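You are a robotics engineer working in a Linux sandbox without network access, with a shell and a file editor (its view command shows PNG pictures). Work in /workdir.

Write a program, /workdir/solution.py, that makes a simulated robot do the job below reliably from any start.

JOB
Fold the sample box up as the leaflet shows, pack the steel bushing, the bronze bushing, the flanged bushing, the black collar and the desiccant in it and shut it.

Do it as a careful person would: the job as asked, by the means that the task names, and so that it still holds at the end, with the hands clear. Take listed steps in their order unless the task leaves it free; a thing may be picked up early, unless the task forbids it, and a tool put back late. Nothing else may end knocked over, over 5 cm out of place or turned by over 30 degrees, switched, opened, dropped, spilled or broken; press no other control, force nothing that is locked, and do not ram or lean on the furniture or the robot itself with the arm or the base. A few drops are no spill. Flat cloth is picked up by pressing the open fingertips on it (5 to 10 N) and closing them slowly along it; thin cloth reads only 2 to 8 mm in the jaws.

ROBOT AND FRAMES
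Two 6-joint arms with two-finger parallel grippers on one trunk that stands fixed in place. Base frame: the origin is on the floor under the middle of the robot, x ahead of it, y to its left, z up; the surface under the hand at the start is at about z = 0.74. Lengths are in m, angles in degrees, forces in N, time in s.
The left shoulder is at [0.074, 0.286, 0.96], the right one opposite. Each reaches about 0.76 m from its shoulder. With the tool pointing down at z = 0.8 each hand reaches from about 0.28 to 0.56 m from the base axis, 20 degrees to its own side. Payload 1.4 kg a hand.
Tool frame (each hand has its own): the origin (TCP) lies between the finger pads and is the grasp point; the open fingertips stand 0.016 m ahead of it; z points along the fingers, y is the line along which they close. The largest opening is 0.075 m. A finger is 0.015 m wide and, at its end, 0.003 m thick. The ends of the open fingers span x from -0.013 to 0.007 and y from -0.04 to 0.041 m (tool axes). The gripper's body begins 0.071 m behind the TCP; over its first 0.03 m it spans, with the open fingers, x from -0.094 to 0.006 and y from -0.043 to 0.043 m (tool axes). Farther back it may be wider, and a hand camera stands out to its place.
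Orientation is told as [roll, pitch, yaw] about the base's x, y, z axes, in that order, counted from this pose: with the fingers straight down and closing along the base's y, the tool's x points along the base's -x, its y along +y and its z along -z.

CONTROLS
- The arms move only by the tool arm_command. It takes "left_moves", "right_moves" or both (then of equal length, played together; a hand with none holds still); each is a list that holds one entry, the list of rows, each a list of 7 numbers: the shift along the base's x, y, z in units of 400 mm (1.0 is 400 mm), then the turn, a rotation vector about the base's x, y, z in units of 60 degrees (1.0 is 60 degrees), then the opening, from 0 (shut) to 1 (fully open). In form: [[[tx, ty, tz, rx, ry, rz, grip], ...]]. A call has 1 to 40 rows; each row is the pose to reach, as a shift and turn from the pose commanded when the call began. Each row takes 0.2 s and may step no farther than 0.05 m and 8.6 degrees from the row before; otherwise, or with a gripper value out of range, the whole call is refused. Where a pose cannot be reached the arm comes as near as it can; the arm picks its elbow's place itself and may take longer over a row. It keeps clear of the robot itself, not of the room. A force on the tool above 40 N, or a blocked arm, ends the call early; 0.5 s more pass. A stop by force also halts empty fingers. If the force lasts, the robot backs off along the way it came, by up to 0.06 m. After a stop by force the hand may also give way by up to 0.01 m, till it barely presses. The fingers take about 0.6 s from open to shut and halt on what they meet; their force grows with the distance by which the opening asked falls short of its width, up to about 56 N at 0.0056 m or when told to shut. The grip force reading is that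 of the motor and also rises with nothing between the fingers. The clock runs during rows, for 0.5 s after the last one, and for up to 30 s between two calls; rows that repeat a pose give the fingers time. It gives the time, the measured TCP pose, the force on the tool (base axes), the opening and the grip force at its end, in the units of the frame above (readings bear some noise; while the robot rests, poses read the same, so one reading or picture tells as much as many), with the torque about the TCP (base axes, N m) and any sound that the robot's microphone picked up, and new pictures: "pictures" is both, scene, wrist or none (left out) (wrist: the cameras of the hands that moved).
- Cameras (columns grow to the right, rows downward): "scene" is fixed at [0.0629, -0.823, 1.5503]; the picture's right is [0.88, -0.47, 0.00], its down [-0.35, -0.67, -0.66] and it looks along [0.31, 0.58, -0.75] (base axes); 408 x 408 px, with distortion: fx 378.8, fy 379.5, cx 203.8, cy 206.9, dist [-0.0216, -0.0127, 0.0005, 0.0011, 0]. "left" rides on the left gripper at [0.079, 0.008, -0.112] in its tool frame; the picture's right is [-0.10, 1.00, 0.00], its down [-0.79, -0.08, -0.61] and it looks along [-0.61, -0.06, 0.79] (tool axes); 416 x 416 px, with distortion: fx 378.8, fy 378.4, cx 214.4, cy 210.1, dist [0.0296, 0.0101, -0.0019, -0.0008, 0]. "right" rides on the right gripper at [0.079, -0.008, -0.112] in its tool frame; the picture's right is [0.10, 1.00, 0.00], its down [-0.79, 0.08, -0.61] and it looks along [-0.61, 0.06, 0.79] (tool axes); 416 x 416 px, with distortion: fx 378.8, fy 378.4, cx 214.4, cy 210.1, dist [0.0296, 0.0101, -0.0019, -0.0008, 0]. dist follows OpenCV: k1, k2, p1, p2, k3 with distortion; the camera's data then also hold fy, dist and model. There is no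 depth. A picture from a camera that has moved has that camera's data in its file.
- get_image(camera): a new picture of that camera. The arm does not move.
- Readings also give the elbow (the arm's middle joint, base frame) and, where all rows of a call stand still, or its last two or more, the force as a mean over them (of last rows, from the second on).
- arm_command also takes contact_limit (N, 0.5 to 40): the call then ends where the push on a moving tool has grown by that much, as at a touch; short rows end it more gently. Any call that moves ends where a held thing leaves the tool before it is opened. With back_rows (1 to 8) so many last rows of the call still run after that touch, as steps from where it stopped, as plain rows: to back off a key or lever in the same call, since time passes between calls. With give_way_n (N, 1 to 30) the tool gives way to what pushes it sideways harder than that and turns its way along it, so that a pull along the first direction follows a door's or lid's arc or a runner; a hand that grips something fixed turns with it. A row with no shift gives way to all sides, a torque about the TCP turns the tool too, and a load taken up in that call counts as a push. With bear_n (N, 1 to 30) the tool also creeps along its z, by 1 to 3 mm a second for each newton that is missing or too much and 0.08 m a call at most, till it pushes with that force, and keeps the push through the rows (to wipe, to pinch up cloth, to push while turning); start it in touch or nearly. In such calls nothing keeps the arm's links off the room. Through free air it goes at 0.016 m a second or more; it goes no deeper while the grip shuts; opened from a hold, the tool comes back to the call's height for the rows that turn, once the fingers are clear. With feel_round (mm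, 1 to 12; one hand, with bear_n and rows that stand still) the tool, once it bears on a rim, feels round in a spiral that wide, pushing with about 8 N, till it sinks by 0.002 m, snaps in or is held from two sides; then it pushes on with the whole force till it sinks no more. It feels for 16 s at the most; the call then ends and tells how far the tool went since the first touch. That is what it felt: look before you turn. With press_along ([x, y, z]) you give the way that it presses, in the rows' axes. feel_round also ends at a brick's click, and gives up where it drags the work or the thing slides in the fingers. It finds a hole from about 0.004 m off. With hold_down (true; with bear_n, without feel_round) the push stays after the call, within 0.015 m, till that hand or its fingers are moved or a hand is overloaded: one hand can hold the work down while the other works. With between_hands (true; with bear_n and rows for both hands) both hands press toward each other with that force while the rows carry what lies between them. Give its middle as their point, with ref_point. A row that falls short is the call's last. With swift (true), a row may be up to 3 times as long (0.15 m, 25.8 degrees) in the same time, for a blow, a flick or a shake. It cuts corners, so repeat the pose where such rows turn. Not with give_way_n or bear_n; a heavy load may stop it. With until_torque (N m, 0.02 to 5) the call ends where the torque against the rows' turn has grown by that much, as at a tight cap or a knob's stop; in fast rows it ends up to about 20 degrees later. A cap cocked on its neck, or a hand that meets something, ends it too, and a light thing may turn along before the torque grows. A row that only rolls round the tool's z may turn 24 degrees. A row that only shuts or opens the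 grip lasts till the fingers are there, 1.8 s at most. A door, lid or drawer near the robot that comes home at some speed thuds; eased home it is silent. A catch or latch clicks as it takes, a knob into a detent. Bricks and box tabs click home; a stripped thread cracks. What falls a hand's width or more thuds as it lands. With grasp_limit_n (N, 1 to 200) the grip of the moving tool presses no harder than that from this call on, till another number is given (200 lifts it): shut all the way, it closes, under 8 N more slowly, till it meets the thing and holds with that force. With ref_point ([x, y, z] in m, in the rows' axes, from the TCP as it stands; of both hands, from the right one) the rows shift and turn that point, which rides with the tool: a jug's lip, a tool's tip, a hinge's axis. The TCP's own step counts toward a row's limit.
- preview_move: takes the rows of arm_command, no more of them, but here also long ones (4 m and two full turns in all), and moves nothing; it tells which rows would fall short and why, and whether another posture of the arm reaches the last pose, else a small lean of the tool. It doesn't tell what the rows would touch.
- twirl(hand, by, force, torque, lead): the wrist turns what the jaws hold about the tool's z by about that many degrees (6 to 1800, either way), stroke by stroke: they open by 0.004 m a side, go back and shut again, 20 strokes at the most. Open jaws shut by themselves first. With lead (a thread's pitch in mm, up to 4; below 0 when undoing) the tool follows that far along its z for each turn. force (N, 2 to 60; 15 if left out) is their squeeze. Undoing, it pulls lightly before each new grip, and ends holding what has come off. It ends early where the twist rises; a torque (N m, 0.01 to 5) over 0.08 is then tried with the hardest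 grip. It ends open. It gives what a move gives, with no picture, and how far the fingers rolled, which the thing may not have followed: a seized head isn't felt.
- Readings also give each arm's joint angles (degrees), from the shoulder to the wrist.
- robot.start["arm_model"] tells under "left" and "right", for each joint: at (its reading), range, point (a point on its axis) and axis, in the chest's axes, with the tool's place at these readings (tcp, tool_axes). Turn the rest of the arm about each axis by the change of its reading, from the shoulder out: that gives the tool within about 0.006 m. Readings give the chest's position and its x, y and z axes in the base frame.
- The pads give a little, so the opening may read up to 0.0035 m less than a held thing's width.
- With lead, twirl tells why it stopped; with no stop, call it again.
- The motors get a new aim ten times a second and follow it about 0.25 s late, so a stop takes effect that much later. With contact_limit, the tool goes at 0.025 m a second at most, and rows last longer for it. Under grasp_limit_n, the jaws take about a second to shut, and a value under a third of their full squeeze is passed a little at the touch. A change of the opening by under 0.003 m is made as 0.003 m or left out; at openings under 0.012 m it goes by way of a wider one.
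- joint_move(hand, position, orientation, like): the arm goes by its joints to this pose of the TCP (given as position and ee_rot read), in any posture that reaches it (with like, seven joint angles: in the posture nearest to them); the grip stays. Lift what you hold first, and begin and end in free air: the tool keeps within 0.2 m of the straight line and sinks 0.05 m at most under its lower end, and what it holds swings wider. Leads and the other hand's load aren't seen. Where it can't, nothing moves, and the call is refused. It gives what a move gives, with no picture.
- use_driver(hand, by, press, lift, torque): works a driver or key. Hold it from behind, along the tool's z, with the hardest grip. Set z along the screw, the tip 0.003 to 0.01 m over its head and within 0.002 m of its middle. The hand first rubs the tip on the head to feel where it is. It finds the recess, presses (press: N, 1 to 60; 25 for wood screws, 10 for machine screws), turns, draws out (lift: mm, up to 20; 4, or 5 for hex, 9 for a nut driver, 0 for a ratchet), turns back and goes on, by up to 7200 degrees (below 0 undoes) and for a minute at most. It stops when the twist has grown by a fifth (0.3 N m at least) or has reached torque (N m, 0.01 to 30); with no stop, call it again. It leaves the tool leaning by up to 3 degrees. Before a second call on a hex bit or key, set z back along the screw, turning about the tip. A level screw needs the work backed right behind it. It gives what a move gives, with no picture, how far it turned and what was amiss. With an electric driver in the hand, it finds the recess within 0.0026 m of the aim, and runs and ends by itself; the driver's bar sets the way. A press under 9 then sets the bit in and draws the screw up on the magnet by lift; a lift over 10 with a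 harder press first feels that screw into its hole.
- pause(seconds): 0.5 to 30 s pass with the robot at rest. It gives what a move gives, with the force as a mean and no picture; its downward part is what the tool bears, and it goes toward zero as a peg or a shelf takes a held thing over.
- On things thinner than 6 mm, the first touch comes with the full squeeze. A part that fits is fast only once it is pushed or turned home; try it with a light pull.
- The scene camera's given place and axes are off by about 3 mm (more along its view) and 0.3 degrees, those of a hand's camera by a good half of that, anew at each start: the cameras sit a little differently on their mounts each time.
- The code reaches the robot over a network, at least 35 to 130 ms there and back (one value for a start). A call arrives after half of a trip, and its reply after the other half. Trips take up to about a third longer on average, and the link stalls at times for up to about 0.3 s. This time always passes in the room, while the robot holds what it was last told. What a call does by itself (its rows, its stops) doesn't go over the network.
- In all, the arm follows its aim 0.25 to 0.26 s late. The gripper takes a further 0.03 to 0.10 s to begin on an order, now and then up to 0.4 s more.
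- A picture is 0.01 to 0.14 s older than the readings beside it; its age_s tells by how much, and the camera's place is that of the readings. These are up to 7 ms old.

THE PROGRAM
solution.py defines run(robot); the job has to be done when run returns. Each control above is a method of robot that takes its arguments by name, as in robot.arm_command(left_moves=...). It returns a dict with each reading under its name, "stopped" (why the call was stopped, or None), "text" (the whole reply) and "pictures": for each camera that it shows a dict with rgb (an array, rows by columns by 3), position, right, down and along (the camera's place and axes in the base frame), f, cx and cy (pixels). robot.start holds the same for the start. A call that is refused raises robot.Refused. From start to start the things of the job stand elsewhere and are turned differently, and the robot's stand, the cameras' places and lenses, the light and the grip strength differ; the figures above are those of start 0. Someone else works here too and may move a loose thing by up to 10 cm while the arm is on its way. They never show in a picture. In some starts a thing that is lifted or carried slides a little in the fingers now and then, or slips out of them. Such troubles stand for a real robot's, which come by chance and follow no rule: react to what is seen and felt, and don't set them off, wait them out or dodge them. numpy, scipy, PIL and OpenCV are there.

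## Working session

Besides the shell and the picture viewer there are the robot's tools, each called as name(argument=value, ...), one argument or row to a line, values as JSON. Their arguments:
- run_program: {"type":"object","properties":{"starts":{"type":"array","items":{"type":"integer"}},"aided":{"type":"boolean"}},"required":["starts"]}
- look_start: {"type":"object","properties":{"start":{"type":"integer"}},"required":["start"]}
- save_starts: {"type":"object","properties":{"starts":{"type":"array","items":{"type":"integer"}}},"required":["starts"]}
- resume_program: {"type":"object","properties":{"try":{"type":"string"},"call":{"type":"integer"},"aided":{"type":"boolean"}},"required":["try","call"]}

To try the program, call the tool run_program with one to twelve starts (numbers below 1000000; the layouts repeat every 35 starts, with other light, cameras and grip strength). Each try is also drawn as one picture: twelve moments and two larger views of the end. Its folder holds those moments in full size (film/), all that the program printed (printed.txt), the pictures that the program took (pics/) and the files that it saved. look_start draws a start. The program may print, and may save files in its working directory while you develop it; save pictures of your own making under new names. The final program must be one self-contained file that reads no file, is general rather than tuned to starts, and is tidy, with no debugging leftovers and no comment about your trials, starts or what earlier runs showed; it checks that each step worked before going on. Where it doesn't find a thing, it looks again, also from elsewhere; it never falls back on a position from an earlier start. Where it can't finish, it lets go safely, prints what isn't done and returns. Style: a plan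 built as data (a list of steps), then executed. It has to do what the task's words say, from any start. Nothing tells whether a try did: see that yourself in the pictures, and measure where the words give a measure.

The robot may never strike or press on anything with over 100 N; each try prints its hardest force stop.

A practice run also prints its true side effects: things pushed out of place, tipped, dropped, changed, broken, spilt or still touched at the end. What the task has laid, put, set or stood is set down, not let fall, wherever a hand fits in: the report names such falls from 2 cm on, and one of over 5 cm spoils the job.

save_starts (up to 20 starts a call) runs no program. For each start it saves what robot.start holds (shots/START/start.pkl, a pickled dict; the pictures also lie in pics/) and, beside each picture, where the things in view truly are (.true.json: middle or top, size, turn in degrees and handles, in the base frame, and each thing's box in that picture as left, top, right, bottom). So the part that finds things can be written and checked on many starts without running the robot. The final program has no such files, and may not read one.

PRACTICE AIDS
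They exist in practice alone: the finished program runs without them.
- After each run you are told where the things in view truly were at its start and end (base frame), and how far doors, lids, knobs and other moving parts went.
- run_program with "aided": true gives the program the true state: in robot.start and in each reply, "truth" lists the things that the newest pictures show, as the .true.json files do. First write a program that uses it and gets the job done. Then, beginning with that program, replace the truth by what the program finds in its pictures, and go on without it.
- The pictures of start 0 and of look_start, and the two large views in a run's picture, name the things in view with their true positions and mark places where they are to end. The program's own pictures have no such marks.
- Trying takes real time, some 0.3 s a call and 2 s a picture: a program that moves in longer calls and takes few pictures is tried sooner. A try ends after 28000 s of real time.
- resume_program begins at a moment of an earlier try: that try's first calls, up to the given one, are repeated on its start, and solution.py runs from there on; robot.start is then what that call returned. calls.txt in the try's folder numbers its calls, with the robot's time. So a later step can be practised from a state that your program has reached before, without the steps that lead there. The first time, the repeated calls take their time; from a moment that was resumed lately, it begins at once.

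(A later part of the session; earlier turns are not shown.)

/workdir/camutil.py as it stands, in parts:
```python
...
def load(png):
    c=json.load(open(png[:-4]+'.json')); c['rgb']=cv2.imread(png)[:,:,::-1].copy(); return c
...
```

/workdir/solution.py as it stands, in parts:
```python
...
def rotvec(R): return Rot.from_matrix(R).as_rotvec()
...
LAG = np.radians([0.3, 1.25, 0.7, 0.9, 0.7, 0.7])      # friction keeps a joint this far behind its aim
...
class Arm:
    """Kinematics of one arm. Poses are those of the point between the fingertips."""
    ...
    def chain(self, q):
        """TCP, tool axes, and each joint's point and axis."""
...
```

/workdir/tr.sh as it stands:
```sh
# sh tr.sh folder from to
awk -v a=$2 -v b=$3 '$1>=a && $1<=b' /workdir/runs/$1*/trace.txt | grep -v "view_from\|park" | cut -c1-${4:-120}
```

```bash
cd /workdir && cat > t23.py <<'E'
import pickle,sys,glob,numpy as np
from solution import *
np.set_printoptions(precision=1,suppress=True,linewidth=200)
for f in sys.argv[2:]:
    d0=glob.glob(f'runs/{f}*')[0]; J=pickle.load(open(d0+'/joint.pkl','rb')); st=pickle.load(open(d0+'/start.pkl','rb'))
    h=sys.argv[1]; arm=Arm(st,h); last=None; rows=[]
    for n,s,d in J:
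        a=d[h]
        if last is not None and (a['aim']!=last['aim']).any() and not a['push'].any() and 'view_from' in s:
            p,R=arm.chain(a['q']+LAG*a['side'])[:2]; p1,R1=arm.chain(a['aim'])[:2]
            rows.append((n,*((p1-p)*1000),*np.degrees(rotvec(R1@R.T))))
        last=a
    rows=np.array(rows); print(f)
    for i in range(0,len(rows),6): print('  %d-%d'%(rows[i,0],rows[i:i+6,0][-1]),np.median(rows[i:i+6,1:],0))
E
python3 t23.py right 085_start18 085_start22; grep -n "stopped\|commanded" runs/085_start18/log.txt | head; sed -n '170,176p' runs/085_start18/trace.txt | cut -c1-100 >/dev/null
```

```text
085_start18
  7-17 [ 0.7 -0.7  0.7  0.2 -0.4  0.1]
  19-30 [ 0.6  1.7  0.3  0.2 -0.   0. ]
  32-64 [ 1.   0.2  0.8  0.  -0.4  0.2]
  109-143 [-0.5 -0.1 -0.3 -0.   0.2  0.3]
  144-194 [-0.3  0.1  2.  -0.2  0.3  0. ]
  196-233 [-2.5  0.3  4.8 -0.1 -0.9 -0.1]
  235-282 [-1.8  0.2  4.3 -0.3  0.2  0.2]
  284-306 [-2.   0.6  4.5  0.3 -0.   0.1]
  318-344 [-2.7  0.9  4.4  0.9  0.1  0.2]
  361-397 [-1.2  0.2  2.8  0.8 -0.1  0.2]
  413-447 [ 0.8  1.3  0.3  0.4 -0.2 -0.1]
  473-503 [ 1.7  0.7  1.  -0.1 -0.1  0.1]
  505-560 [ 1.2  0.4 -0.5  0.   0.3  0.1]
085_start22
  8-17 [-0.4 -0.5  0.2 -0.   0.1 -0.1]
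  19-30 [ 0.9 -1.1  0.6  0.  -0.1 -0.2]
  44-107 [ 3.2 -0.3  0.8 -0.1 -0.6  0.1]
  109-156 [ 1.6  1.  -0.6  0.2 -0.1  0. ]
  158-188 [ 3.3  0.6  0.8 -0.1 -0.5 -0. ]
  201-238 [ 1.4  0.5  1.6  0.1 -0.5 -0. ]
  240-271 [ 1.8 -0.2  1.5 -0.  -0.8 -0.1]
  272-318 [ 0.9 -0.2  1.5 -0.  -0.1  0. ]
  320-369 [ 0.4 -0.4  2.   0.1 -0.3 -0. ]
  371-404 [ 1.2 -0.2  0.3  0.1 -0.4  0. ]
  417-453 [-1.7 -0.3  0.3  0.1  0.2 -0.1]
  466-526 [ 0.6  0.7  0.1  0.3 -0.2 -0.1]
  528-595 [ 2.   0.5  0.6  0.4 -0.6 -0.2]
  597-633 [ 0.1 -1.   0.3  0.  -0.1 -0.2]
  648-667 [ 1.6 -2.2  1.2 -0.2 -0.2 -0.2]
32: 420   cut ['fold_up', 'prise', 'persist'] stopped in row 5 (right hand): the held thing left the tool; the commanded pose is now the measured one
65: 954   cut ['fold_up', 'bend', 'persist'] stopped in row 8 (right hand): the held thing left the tool; the commanded pose is now the measured one
```

```bash
cd /workdir && sh tr.sh 085_start18 434 475 150 | sed 's/nbe=[0-9]* //; s/fbe=[0-9]*//'; echo;  sh tr.sh 085_start22 470 530 150| sed 's/nbe=[0-9]* //; s/fbe=[0-9]*//'
```

```text
435 1103 r arrive:902/travel:277 [103   8  78] w35.9 g0 [-6  0  0] |393 -298 0.3 0| fr=37 top=4 in=82 ns=80 nfe=83 fs=72 ffe=65 
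436 1104 r arrive:902/travel:277 [104   7  79] w35.9 g0 [-4  0  0] |393 -298 0.3 0| fr=37 top=4 in=82 ns=80 nfe=83 fs=72 ffe=65 
438 1105 r slide:1021/arrive:908 [104   7  79] w35.9 g0 [-2  0  0] |393 -298 0.3 0| fr=37 top=4 in=82 ns=80 nfe=83 fs=72 ffe=65 
439 1106 r place_box:1039/slide:1022 [101   7  39] w35.9 g0 [1 1 1] |393 -298 0.3 0| fr=37 top=4 in=82 ns=80 nfe=83 fs=72 ffe=65 
440 1109 r pinch:301/jaws:296 [101   6  39] w2.3 g24 [0 2 4] |389 -297 0.3 0| fr=13 top=4 in=81 ns=80 nfe=83 fs=88 ffe=69 
441 1111 r place_box:1039/slide:1024 [96 80 42] w2.3 g23 [-7 -3  2] |387 -231 1.5 1| fr=15 top=4 in=81 ns=80 nfe=83 fs=87 ffe=69 
442 1112 r place_box:1039/slide:1024 [101  80  43] w2.3 g24 [-5 -3  2] |391 -229 0.8 1| fr=15 top=4 in=81 ns=80 nfe=83 fs=87 ffe=70 
443 1113 r slide:1025/jaws:296 [105  80  43] w30.4 g0 [-4 -2  1] |391 -229 0.8 0| fr=25 top=4 in=81 ns=80 nfe=83 fs=83 ffe=70 
444 1114 r place_box:1039/slide:1026 [104  80 100] w30.4 g0 [ 0  0 -2] |391 -229 0.8 0| fr=25 top=4 in=81 ns=80 nfe=83 fs=83 ffe=70 
449 1128 r arrive:902/travel:277 [-21 -96  74] w0.0 g10 [-4  2  1] |391 -229 0.8 0| fr=25 top=4 in=81 ns=80 nfe=83 fs=83 ffe=70 
450 1129 r arrive:902/travel:277 [-17 -96  75] w0.0 g10 [-4  1  1] |391 -229 0.8 0| fr=25 top=4 in=81 ns=80 nfe=83 fs=83 ffe=70 
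452 1130 r hold_base:1257/arrive:908 [-17 -96  75] w0.0 g10 [-1  2  1] |391 -229 0.8 0| fr=25 top=4 in=81 ns=80 nfe=83 fs=83 ffe=70 
453 1131 r lock_front:1290/hold_base:1258 [-19 -59  20] w0.0 g10 [0 0 2] |391 -229 0.8 0| fr=25 top=4 in=81 ns=80 nfe=83 fs=83 ffe=70 
454 1132 r lock_front:1290/hold_base:1258 [-17 -58  23] w0.0 g10 [-1 -1 -2] |391 -229 0.8 0| fr=25 top=4 in=81 ns=80 nfe=83 fs=83 ffe=70 
455 1135 r hold_base:1259/bear:252 [-15 -61  10] w0.0 g10 [ 0 -1 19] |391 -229 0.8 0| fr=25 top=4 in=81 ns=80 nfe=83 fs=83 ffe=70 
456 1141 l roll_in:1270/travel:277 [-71 150  85] w72.2 g0 [0 1 2] |391 -229 0.8 0| fr=25 top=4 in=81 ns=80 nfe=83 fs=83 ffe=70 
457 1142 l roll_in:1270/travel:277 [-71 151  86] w72.2 g0 [ 0  0 -3] |391 -229 0.8 0| fr=25 top=4 in=81 ns=80 nfe=83 fs=83 ffe=70 
458 1143 l lock_front:1292/roll_in:1271 [-61 111  56] w72.2 g0 [-2  3  3] |391 -229 1.0 0| fr=25 top=5 in=82 ns=80 nfe=83 fs=81 ffe=66 
459 1144 l lock_front:1292/roll_in:1271 [-59 110  57] w72.2 g0 [-1  0 -3] |391 -229 1.0 0| fr=26 top=5 in=82 ns=80 nfe=83 fs=81 ffe=66 
460 1147 l lock_front:1292/roll_in:1273 [-60  81  78] w72.2 g1 [-4  9  4] |391 -229 1.0 0| fr=77 top=4 in=78 ns=79 nfe=86 fs=72 ffe=86 
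461 1150 l lock_front:1292/roll_in:1277 [-60  88  64] w41.3 g1 [0 3 2] |391 -229 1.1 0| fr=79 top=4 in=76 ns=79 nfe=87 fs=73 ffe=86 
462 1154 l lock_front:1292/roll_in:1277 [-62  70  68] w38.2 g0 [-4  7  3] |391 -229 1.1 0| fr=93 top=5 in=76 ns=79 nfe=105 fs=76 ffe=106 
463 1157 l lock_front:1292/roll_in:1277 [-64  62  75] w35.1 g0 [-4  9  8] |391 -229 1.1 0| fr=94 top=7 in=80 ns=78 nfe=110 fs=78 ffe=108 
464 1160 l lock_front:1292/roll_in:1277 [-62  64  72] w33.9 g10 [-2 -2 18] |391 -229 1.1 0| fr=94 top=7 in=83 ns=79 nfe=109 fs=79 ffe=108 
465 1164 l lock_front:1292/roll_in:1277 [-61  69  72] w25.0 g10 [-1 -1 13] |391 -229 1.0 0| fr=93 top=7 in=86 ns=80 nfe=109 fs=80 ffe=108 
466 1167 l lock_front:1292/roll_in:1277 [-59  78  75] w0.0 g33 [-2  0 13] |391 -229 1.3 0| fr=91 top=8 in=87 ns=81 nfe=93 fs=80 ffe=93 
467 1168 l let_go:949 [-59  82  78] w16.0 g0 [ 4 -7  1] |391 -229 1.3 0| fr=77 top=8 in=94 ns=81 nfe=87 fs=80 ffe=87 
468 1169 l let_go:950 [-83  73 129] w16.0 g0 [ 0  0 -1] |391 -229 1.3 0| fr=53 top=5 in=82 ns=81 nfe=83 fs=80 ffe=87 
469 1171 r let_go:949 [-15 -54  16] w15.6 g0 [1 0 8] |391 -229 1.1 0| fr=53 top=5 in=82 ns=81 nfe=83 fs=80 ffe=87 
470 1172 r let_go:950 [-10 -85  62] w16.0 g0 [ 0  0 -1] |390 -230 1.3 0| fr=53 top=5 in=82 ns=81 nfe=83 fs=80 ffe=87 

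470 1233 r arrive:902/travel:277 [-16 -94  82] w0.0 g30 [-4  3  0] |394 -228 0.6 0| fr=33 top=14 in=75 ns=79 nfe=82 fs=86 ffe=80 
471 1234 r arrive:902/travel:277 [-14 -96  81] w0.0 g30 [-1  1  0] |394 -228 0.6 0| fr=33 top=14 in=75 ns=79 nfe=82 fs=86 ffe=80 
473 1235 r hold_base:1257/arrive:908 [-11 -97  81] w0.0 g30 [ 1 -1  1] |394 -228 0.6 0| fr=33 top=14 in=75 ns=79 nfe=82 fs=86 ffe=80 
474 1236 r lock_front:1290/hold_base:1258 [-13 -59  30] w0.0 g30 [ 0 -1  1] |394 -228 0.5 0| fr=33 top=14 in=75 ns=79 nfe=82 fs=86 ffe=80 
475 1238 r lock_front:1290/hold_base:1258 [-12 -58  28] w0.0 g30 [-3  1  2] |394 -228 0.5 0| fr=33 top=14 in=75 ns=79 nfe=82 fs=86 ffe=80 
476 1240 r hold_base:1259/bear:252 [-13 -60  14] w0.0 g30 [-1 -1 19] |394 -228 0.3 0| fr=33 top=14 in=75 ns=79 nfe=82 fs=86 ffe=80 
477 1246 l roll_in:1270/travel:277 [-68 148  93] w72.0 g0 [1 1 2] |394 -228 0.3 0| fr=33 top=14 in=75 ns=79 nfe=82 fs=86 ffe=80 
478 1247 l roll_in:1270/travel:277 [-65 146  96] w72.0 g0 [-2  2  2] |394 -228 0.3 0| fr=33 top=14 in=75 ns=79 nfe=82 fs=86 ffe=80 
479 1249 l lock_front:1292/roll_in:1271 [-56 106  65] w72.0 g0 [-2  5  3] |394 -228 0.3 0| fr=33 top=14 in=75 ns=79 nfe=82 fs=86 ffe=80 
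480 1250 l lock_front:1292/roll_in:1271 [-54 106  67] w72.0 g0 [-1  0 -2] |394 -228 0.3 0| fr=33 top=14 in=75 ns=79 nfe=82 fs=86 ffe=80 
481 1253 l lock_front:1292/roll_in:1273 [-56  77  84] w72.4 g0 [-4  8  3] |394 -228 0.3 0| fr=76 top=14 in=75 ns=78 nfe=86 fs=82 ffe=87 
482 1256 l lock_front:1292/roll_in:1277 [-54  81  76] w41.0 g1 [0 1 3] |394 -228 0.5 0| fr=86 top=14 in=75 ns=78 nfe=89 fs=82 ffe=89 
483 1259 l lock_front:1292/roll_in:1277 [-59  66  68] w38.2 g0 [-3  7  3] |394 -228 0.5 0| fr=89 top=15 in=80 ns=79 nfe=93 fs=82 ffe=89 
484 1262 l lock_front:1292/roll_in:1277 [-61  58  63] w34.9 g0 [-3  8  4] |394 -228 0.5 0| fr=91 top=18 in=97 ns=82 nfe=92 fs=82 ffe=92 
485 1266 l lock_front:1292/roll_in:1277 [-58  61  54] w32.0 g1 [ 0 -1 11] |394 -228 0.5 0| fr=91 top=23 in=105 ns=83 nfe=92 fs=83 ffe=92 
486 1269 l lock_front:1292/roll_in:1277 [-57  67  54] w22.3 g11 [ 0 -7  9] |394 -228 0.5 0| fr=90 top=25 in=117 ns=85 nfe=90 fs=85 ffe=90 
487 1273 l lock_front:1292/roll_in:1277 [-58  71  54] w9.4 g50 [ 1 -4  7] |395 -228 0.3 0| fr=91 top=47 in=125 ns=87 nfe=90 fs=87 ffe=90 
488 1274 r lock_front:1293 [-13 -58  17] w0.0 g31 [ 0 -1  4] |395 -228 0.3 0| fr=91 top=52 in=124 ns=87 nfe=90 fs=87 ffe=90 
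489 1280 r lock_front:1294/travel:277 [81 83 88] w0.0 g31 [0 0 1] |395 -228 0.3 1| fr=91 top=56 in=123 ns=88 nfe=90 fs=88 ffe=90 
490 1281 r lock_front:1294/travel:277 [78 81 88] w0.0 g30 [-1  1  0] |395 -228 0.3 1| fr=91 top=56 in=123 ns=88 nfe=90 fs=88 ffe=90 
491 1283 l lock_front:1295 [-58  73  53] w9.0 g12 [ 0 -3  7] |395 -228 0.3 0| fr=90 top=56 in=121 ns=88 nfe=90 fs=88 ffe=90 
492 1284 r lock_front:1296 [82 83 73] w0.0 g30 [0 0 1] |395 -228 0.3 0| fr=90 top=56 in=121 ns=88 nfe=90 fs=88 ffe=90 
493 1285 r lock_front:1296 [79 80 74] w0.0 g31 [-6 -1  0] |395 -228 0.3 0| fr=90 top=56 in=121 ns=88 nfe=90 fs=88 ffe=90 
494 1288 r lock_front:1297/bear:252 [82 81 67] w0.0 g30 [-1  0 20] |395 -228 0.3 0| fr=90 top=56 in=120 ns=88 nfe=90 fs=88 ffe=90 
495 1290 r lock_front:1300 [82 81 67] w0.0 g30 [ 0  0 19] |395 -227 0.3 0| fr=90 top=58 in=120 ns=88 nfe=90 fs=88 ffe=90 
496 1292 l lock_front:1302 [-58  73  52] w13.0 g2 [-2  5 -1] |393 -226 -0.6 0| fr=90 top=68 in=102 ns=88 nfe=90 fs=88 ffe=90 
497 1294 l lock_front:1302 [-58  74  51] w9.0 g31 [-2  4  0] |394 -226 -0.5 0| fr=90 top=69 in=109 ns=88 nfe=90 fs=88 ffe=90 
498 1297 l lock_front:1302 [-59  76  51] w13.0 g0 [-4  8 -1] |394 -226 -0.6 0| fr=90 top=69 in=109 ns=88 nfe=90 fs=88 ffe=90 
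499 1299 r lock_front:1300 [82 81 66] w0.0 g30 [ 0  1 21] |393 -226 -0.8 0| fr=90 top=69 in=109 ns=88 nfe=90 fs=88 ffe=90 
500 1301 l lock_front:1302 [-58  76  51] w13.0 g1 [-2  4  1] |393 -226 -0.8 0| fr=90 top=69 in=109 ns=88 nfe=90 fs=88 ffe=90 
501 1303 l lock_front:1302 [-59  76  51] w8.6 g30 [-5  8  1] |393 -226 -1.1 0| fr=90 top=70 in=110 ns=88 nfe=90 fs=88 ffe=90 
502 1306 l lock_front:1302 [-58  76  49] w13.0 g0 [-2  6  0] |393 -226 -1.3 0| fr=90 top=70 in=106 ns=88 nfe=90 fs=88 ffe=90 
503 1308 r lock_front:1300 [80 80 64] w0.0 g31 [ 0  1 24] |393 -226 -1.3 0| fr=90 top=70 in=106 ns=88 nfe=90 fs=88 ffe=90 
504 1310 l lock_front:1302 [-58  76  48] w13.0 g1 [-3  7  1] |393 -226 -1.3 0| fr=90 top=70 in=106 ns=88 nfe=90 fs=88 ffe=90 
505 1312 l lock_front:1302 [-58  76  48] w8.6 g29 [-3  6  1] |393 -225 -1.5 0| fr=90 top=69 in=111 ns=88 nfe=90 fs=88 ffe=90 
506 1315 l lock_front:1302 [-58  76  48] w12.6 g0 [-2  5  2] |393 -225 -1.5 0| fr=90 top=70 in=107 ns=88 nfe=90 fs=88 ffe=90 
507 1317 r lock_front:1300 [80 80 62] w0.0 g31 [ 2  2 29] |393 -225 -1.5 0| fr=90 top=70 in=107 ns=88 nfe=90 fs=88 ffe=90 
508 1319 l lock_front:1302 [-58  77  48] w13.0 g0 [-3  4  1] |393 -225 -1.5 0| fr=90 top=70 in=107 ns=88 nfe=90 fs=88 ffe=90 
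509 1321 l lock_front:1302 [-58  76  48] w9.0 g30 [-2  4  2] |393 -225 -1.8 0| fr=90 top=69 in=110 ns=88 nfe=90 fs=88 ffe=90 
510 1324 l lock_front:1302 [-58  78  46] w13.0 g0 [0 1 1] |393 -225 -1.8 0| fr=90 top=69 in=109 ns=88 nfe=90 fs=88 ffe=90 
511 1326 r lock_front:1300 [80 81 63] w0.0 g30 [ 0  0 28] |393 -225 -1.8 0| fr=90 top=70 in=109 ns=88 nfe=90 fs=88 ffe=90 
512 1328 l lock_front:1302 [-58  78  45] w13.0 g0 [0 2 2] |393 -225 -1.8 0| fr=90 top=70 in=109 ns=88 nfe=90 fs=88 ffe=90 
513 1330 l lock_front:1302 [-58  78  45] w8.6 g33 [ 0 -2  2] |392 -225 -1.8 0| fr=90 top=69 in=111 ns=88 nfe=90 fs=88 ffe=90 
514 1332 l lock_front:1302 [-57  78  45] w13.0 g0 [-2  3  1] |392 -225 -1.8 0| fr=90 top=70 in=108 ns=88 nfe=90 fs=88 ffe=90 
515 1335 r lock_front:1305 [ 43 -79 129] w0.0 g31 [4 0 0] |392 -224 -2.3 0| fr=89 top=64 in=107 ns=88 nfe=90 fs=88 ffe=90 
516 1337 l lock_front:1306/jaws:296 [-57  76  46] w40.3 g0 [ 1 -2  1] |392 -221 -2.7 0| fr=87 top=50 in=94 ns=88 nfe=89 fs=88 ffe=89 
517 1338 l lock_front:1307 [-86  73  96] w40.3 g0 [ 0  2 -1] |374 -223 1.3 0| fr=53 top=39 in=74 ns=84 nfe=83 fs=86 ffe=85 
```

```bash
cd /workdir
sh tr.sh 085_start22 556 585 150| sed 's/nbe=[0-9]* //; s/fbe=[0-9]*//; s/lock_front//'; python3 - <<'E'
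import pickle,numpy as np
np.set_printoptions(precision=1,suppress=True,linewidth=200)
J=pickle.load(open(f'/workdir/runs/085_start22/joint.pkl','rb'))
for n,st,d in J:
    if n in (480,481,482,483,484,485,486,487,493,494,497,513,566,567,568,569,570,571,572): print(n,'R',d['right']['tip'],'L',d['left']['tip'],d['left']['goal'])
E
```

```text
556 1437 r hold_base:1259/bear:252 [-12 -59  14] w0.0 g33 [ 1 -2 18] |394 -233 0.3 0| fr=52 top=39 in=74 ns=83 nfe=82 fs=86 ffe=84 
557 1443 l roll_in:1270/travel:277 [-67 141 101] w72.4 g0 [0 0 3] |394 -232 0.5 0| fr=52 top=39 in=74 ns=83 nfe=82 fs=86 ffe=84 
558 1444 l roll_in:1270/travel:277 [-66 140 103] w72.4 g0 [-2  3  1] |394 -232 0.5 0| fr=52 top=39 in=74 ns=83 nfe=82 fs=86 ffe=84 
559 1446 l :1292/roll_in:1271 [-55 102  72] w72.4 g0 [-2  4  2] |394 -232 0.5 0| fr=52 top=39 in=74 ns=83 nfe=82 fs=86 ffe=84 
560 1447 l :1292/roll_in:1271 [-52  97  79] w72.4 g0 [ 0  1 -2] |394 -232 0.5 0| fr=52 top=39 in=74 ns=83 nfe=82 fs=86 ffe=84 
561 1449 l :1292/roll_in:1273 [-56  74  87] w72.4 g1 [-3  8  2] |394 -232 0.5 0| fr=82 top=36 in=69 ns=83 nfe=96 fs=84 ffe=88 
562 1453 l :1292/roll_in:1277 [-53  79  81] w43.6 g1 [1 1 3] |394 -232 0.5 0| fr=89 top=36 in=69 ns=82 nfe=92 fs=84 ffe=91 
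563 1456 l :1292/roll_in:1277 [-58  68  66] w37.4 g1 [-4  6  1] |394 -232 0.5 0| fr=84 top=36 in=68 ns=82 nfe=88 fs=84 ffe=89 
564 1459 l :1292/roll_in:1277 [-61  59  55] w37.8 g1 [-4 10  1] |394 -232 0.5 0| fr=87 top=43 in=86 ns=85 nfe=89 fs=85 ffe=89 
565 1462 l :1292/roll_in:1277 [-60  63  28] w32.0 g1 [-2  4  3] |394 -232 0.5 0| fr=89 top=47 in=105 ns=86 nfe=89 fs=86 ffe=89 
566 1466 l :1292/roll_in:1277 [-59  72  27] w8.6 g21 [  4 -11   0] |394 -232 0.5 0| fr=91 top=59 in=121 ns=88 nfe=90 fs=88 ffe=90 fbe
567 1469 l :1292/roll_in:1277 [-59  73  26] w8.6 g37 [ 3 -9  0] |394 -232 0.5 0| fr=90 top=59 in=120 ns=88 nfe=90 fs=88 ffe=90 
568 1470 r :1293 [-13 -57  17] w0.0 g33 [ 2 -1  2] |394 -232 0.3 0| fr=90 top=59 in=120 ns=88 nfe=90 fs=88 ffe=90 
569 1477 r :1294/travel:277 [82 84 88] w0.0 g33 [0 0 1] |393 -229 -0.2 0| fr=90 top=60 in=119 ns=88 nfe=90 fs=88 ffe=90 
570 1478 r :1294/travel:277 [76 80 87] w0.0 g33 [6 3 0] |393 -228 -0.2 0| fr=90 top=60 in=119 ns=88 nfe=90 fs=88 ffe=90 
571 1479 l :1295 [-60  79  26] w8.6 g37 [ 1 -4  1] |392 -227 -0.3 0| fr=90 top=61 in=119 ns=88 nfe=90 fs=88 ffe=90 
572 1481 r :1296 [82 82 72] w0.0 g33 [1 1 2] |392 -226 -0.3 0| fr=90 top=61 in=119 ns=88 nfe=90 fs=88 ffe=90 
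573 1482 r :1296 [82 81 71] w0.0 g32 [5 2 0] |392 -226 -0.2 0| fr=90 top=61 in=119 ns=88 nfe=90 fs=88 ffe=90 
574 1484 r :1297/bear:252 [81 81 66] w0.0 g32 [ 1  1 21] |392 -226 -0.5 0| fr=90 top=61 in=119 ns=88 nfe=90 fs=88 ffe=90 
575 1486 r :1300 [80 81 66] w0.0 g32 [ 1  1 21] |392 -226 -0.3 0| fr=90 top=61 in=118 ns=88 nfe=90 fs=88 ffe=90 
576 1489 l :1302 [-61  82  30] w12.6 g1 [ 0 -1 -4] |391 -225 -1.1 0| fr=90 top=81 in=99 ns=89 nfe=90 fs=89 ffe=90 
577 1491 l :1302 [-61  82  30] w9.0 g31 [ 2 -2  0] |390 -224 -1.6 0| fr=90 top=81 in=99 ns=89 nfe=90 fs=89 ffe=90 
578 1493 l :1302 [-61  83  34] w13.0 g1 [-1  0 -3] |390 -223 -1.8 0| fr=90 top=81 in=99 ns=89 nfe=90 fs=89 ffe=90 
579 1495 r :1300 [80 81 64] w0.0 g33 [-2  0 20] |390 -223 -1.8 0| fr=90 top=81 in=99 ns=89 nfe=90 fs=89 ffe=90 
580 1497 l :1302 [-60  83  38] w13.0 g0 [ 0 -1 -2] |390 -223 -1.9 0| fr=90 top=82 in=98 ns=89 nfe=90 fs=89 ffe=90 
581 1500 l :1302 [-59  83  39] w9.4 g24 [0 2 0] |389 -223 -2.2 0| fr=90 top=82 in=98 ns=89 nfe=90 fs=89 ffe=90 
582 1502 l :1302 [-57  83  40] w13.3 g0 [ 0  0 -2] |389 -223 -2.2 0| fr=90 top=82 in=98 ns=89 nfe=90 fs=89 ffe=90 
583 1504 r :1300 [79 81 63] w0.0 g33 [-1 -1 24] |389 -223 -2.2 0| fr=90 top=82 in=98 ns=89 nfe=90 fs=89 ffe=90 
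584 1506 l :1302 [-56  83  42] w13.3 g0 [ 1 -5 -3] |389 -223 -2.2 0| fr=90 top=82 in=98 ns=89 nfe=90 fs=89 ffe=90 
585 1508 l :1302 [-56  83  42] w9.4 g23 [ 1 -3  0] |390 -223 -2.1 0| fr=90 top=82 in=98 ns=89 nfe=90 fs=89 ffe=90 
480 R [-19.  -55.2  -0.9] L [-56.2  95.4  48.7] [-55.2  95.9  49.5]
481 R [-19.  -55.2  -1. ] L [-55.9  66.5  65.9] [-55.2  64.6  67.6]
482 R [-19.  -55.1  -1.1] L [-58.9  68.4  58.1] [-55.2  73.4  54.8]
483 R [-19.  -55.1  -1.1] L [-57.   62.1  48.5] [-55.6  68.   45.5]
484 R [-18.8 -55.1  -1.1] L [-56.3  60.4  44.6] [-56.   66.   38.1]
485 R [-18.8 -55.2  -1.1] L [-56.7  63.3  35.4] [-56.   67.5  28.1]
486 R [-18.8 -55.1  -1.1] L [-57.5  68.   34.7] [-56.   78.5  26.1]
487 R [-18.6 -55.1  -1.2] L [-57.1  71.5  34.2] [-56.   78.5  26.1]
493 R [74.8 77.7 55.7] L [-57.2  73.2  33.7] [-56.   78.5  26.1]
494 R [76.  78.  48.9] L [-57.3  73.8  33.4] [-56.   78.5  26.1]
497 R [76.2 77.5 47.7] L [-57.2  74.1  32.4] [-56.   78.5  26.1]
513 R [73.9 75.9 44.3] L [-58.   78.   26.7] [-56.   78.5  26.1]
566 R [-18.4 -54.8  -1.4] L [-59.4  74.1   6.7] [-56.   78.5  26.1]
567 R [-18.6 -54.7  -1.3] L [-59.5  73.8   6.8] [-56.   78.5  26.1]
568 R [-18.4 -53.5   0.5] L [-59.5  74.6   6.5] [-56.   78.5  26.1]
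569 R [78.8 78.7 69.2] L [-59.5  76.1   6.7] [-56.   78.5  26.1]
570 R [71.9 76.9 68.5] L [-59.6  76.4   6.7] [-56.   78.5  26.1]
571 R [71.4 76.8 68.5] L [-60.5  78.6   6.5] [-56.   78.5  26.1]
572 R [76.4 79.1 54.2] L [-60.7  79.5   6.8] [-56.   78.5  26.1]
```

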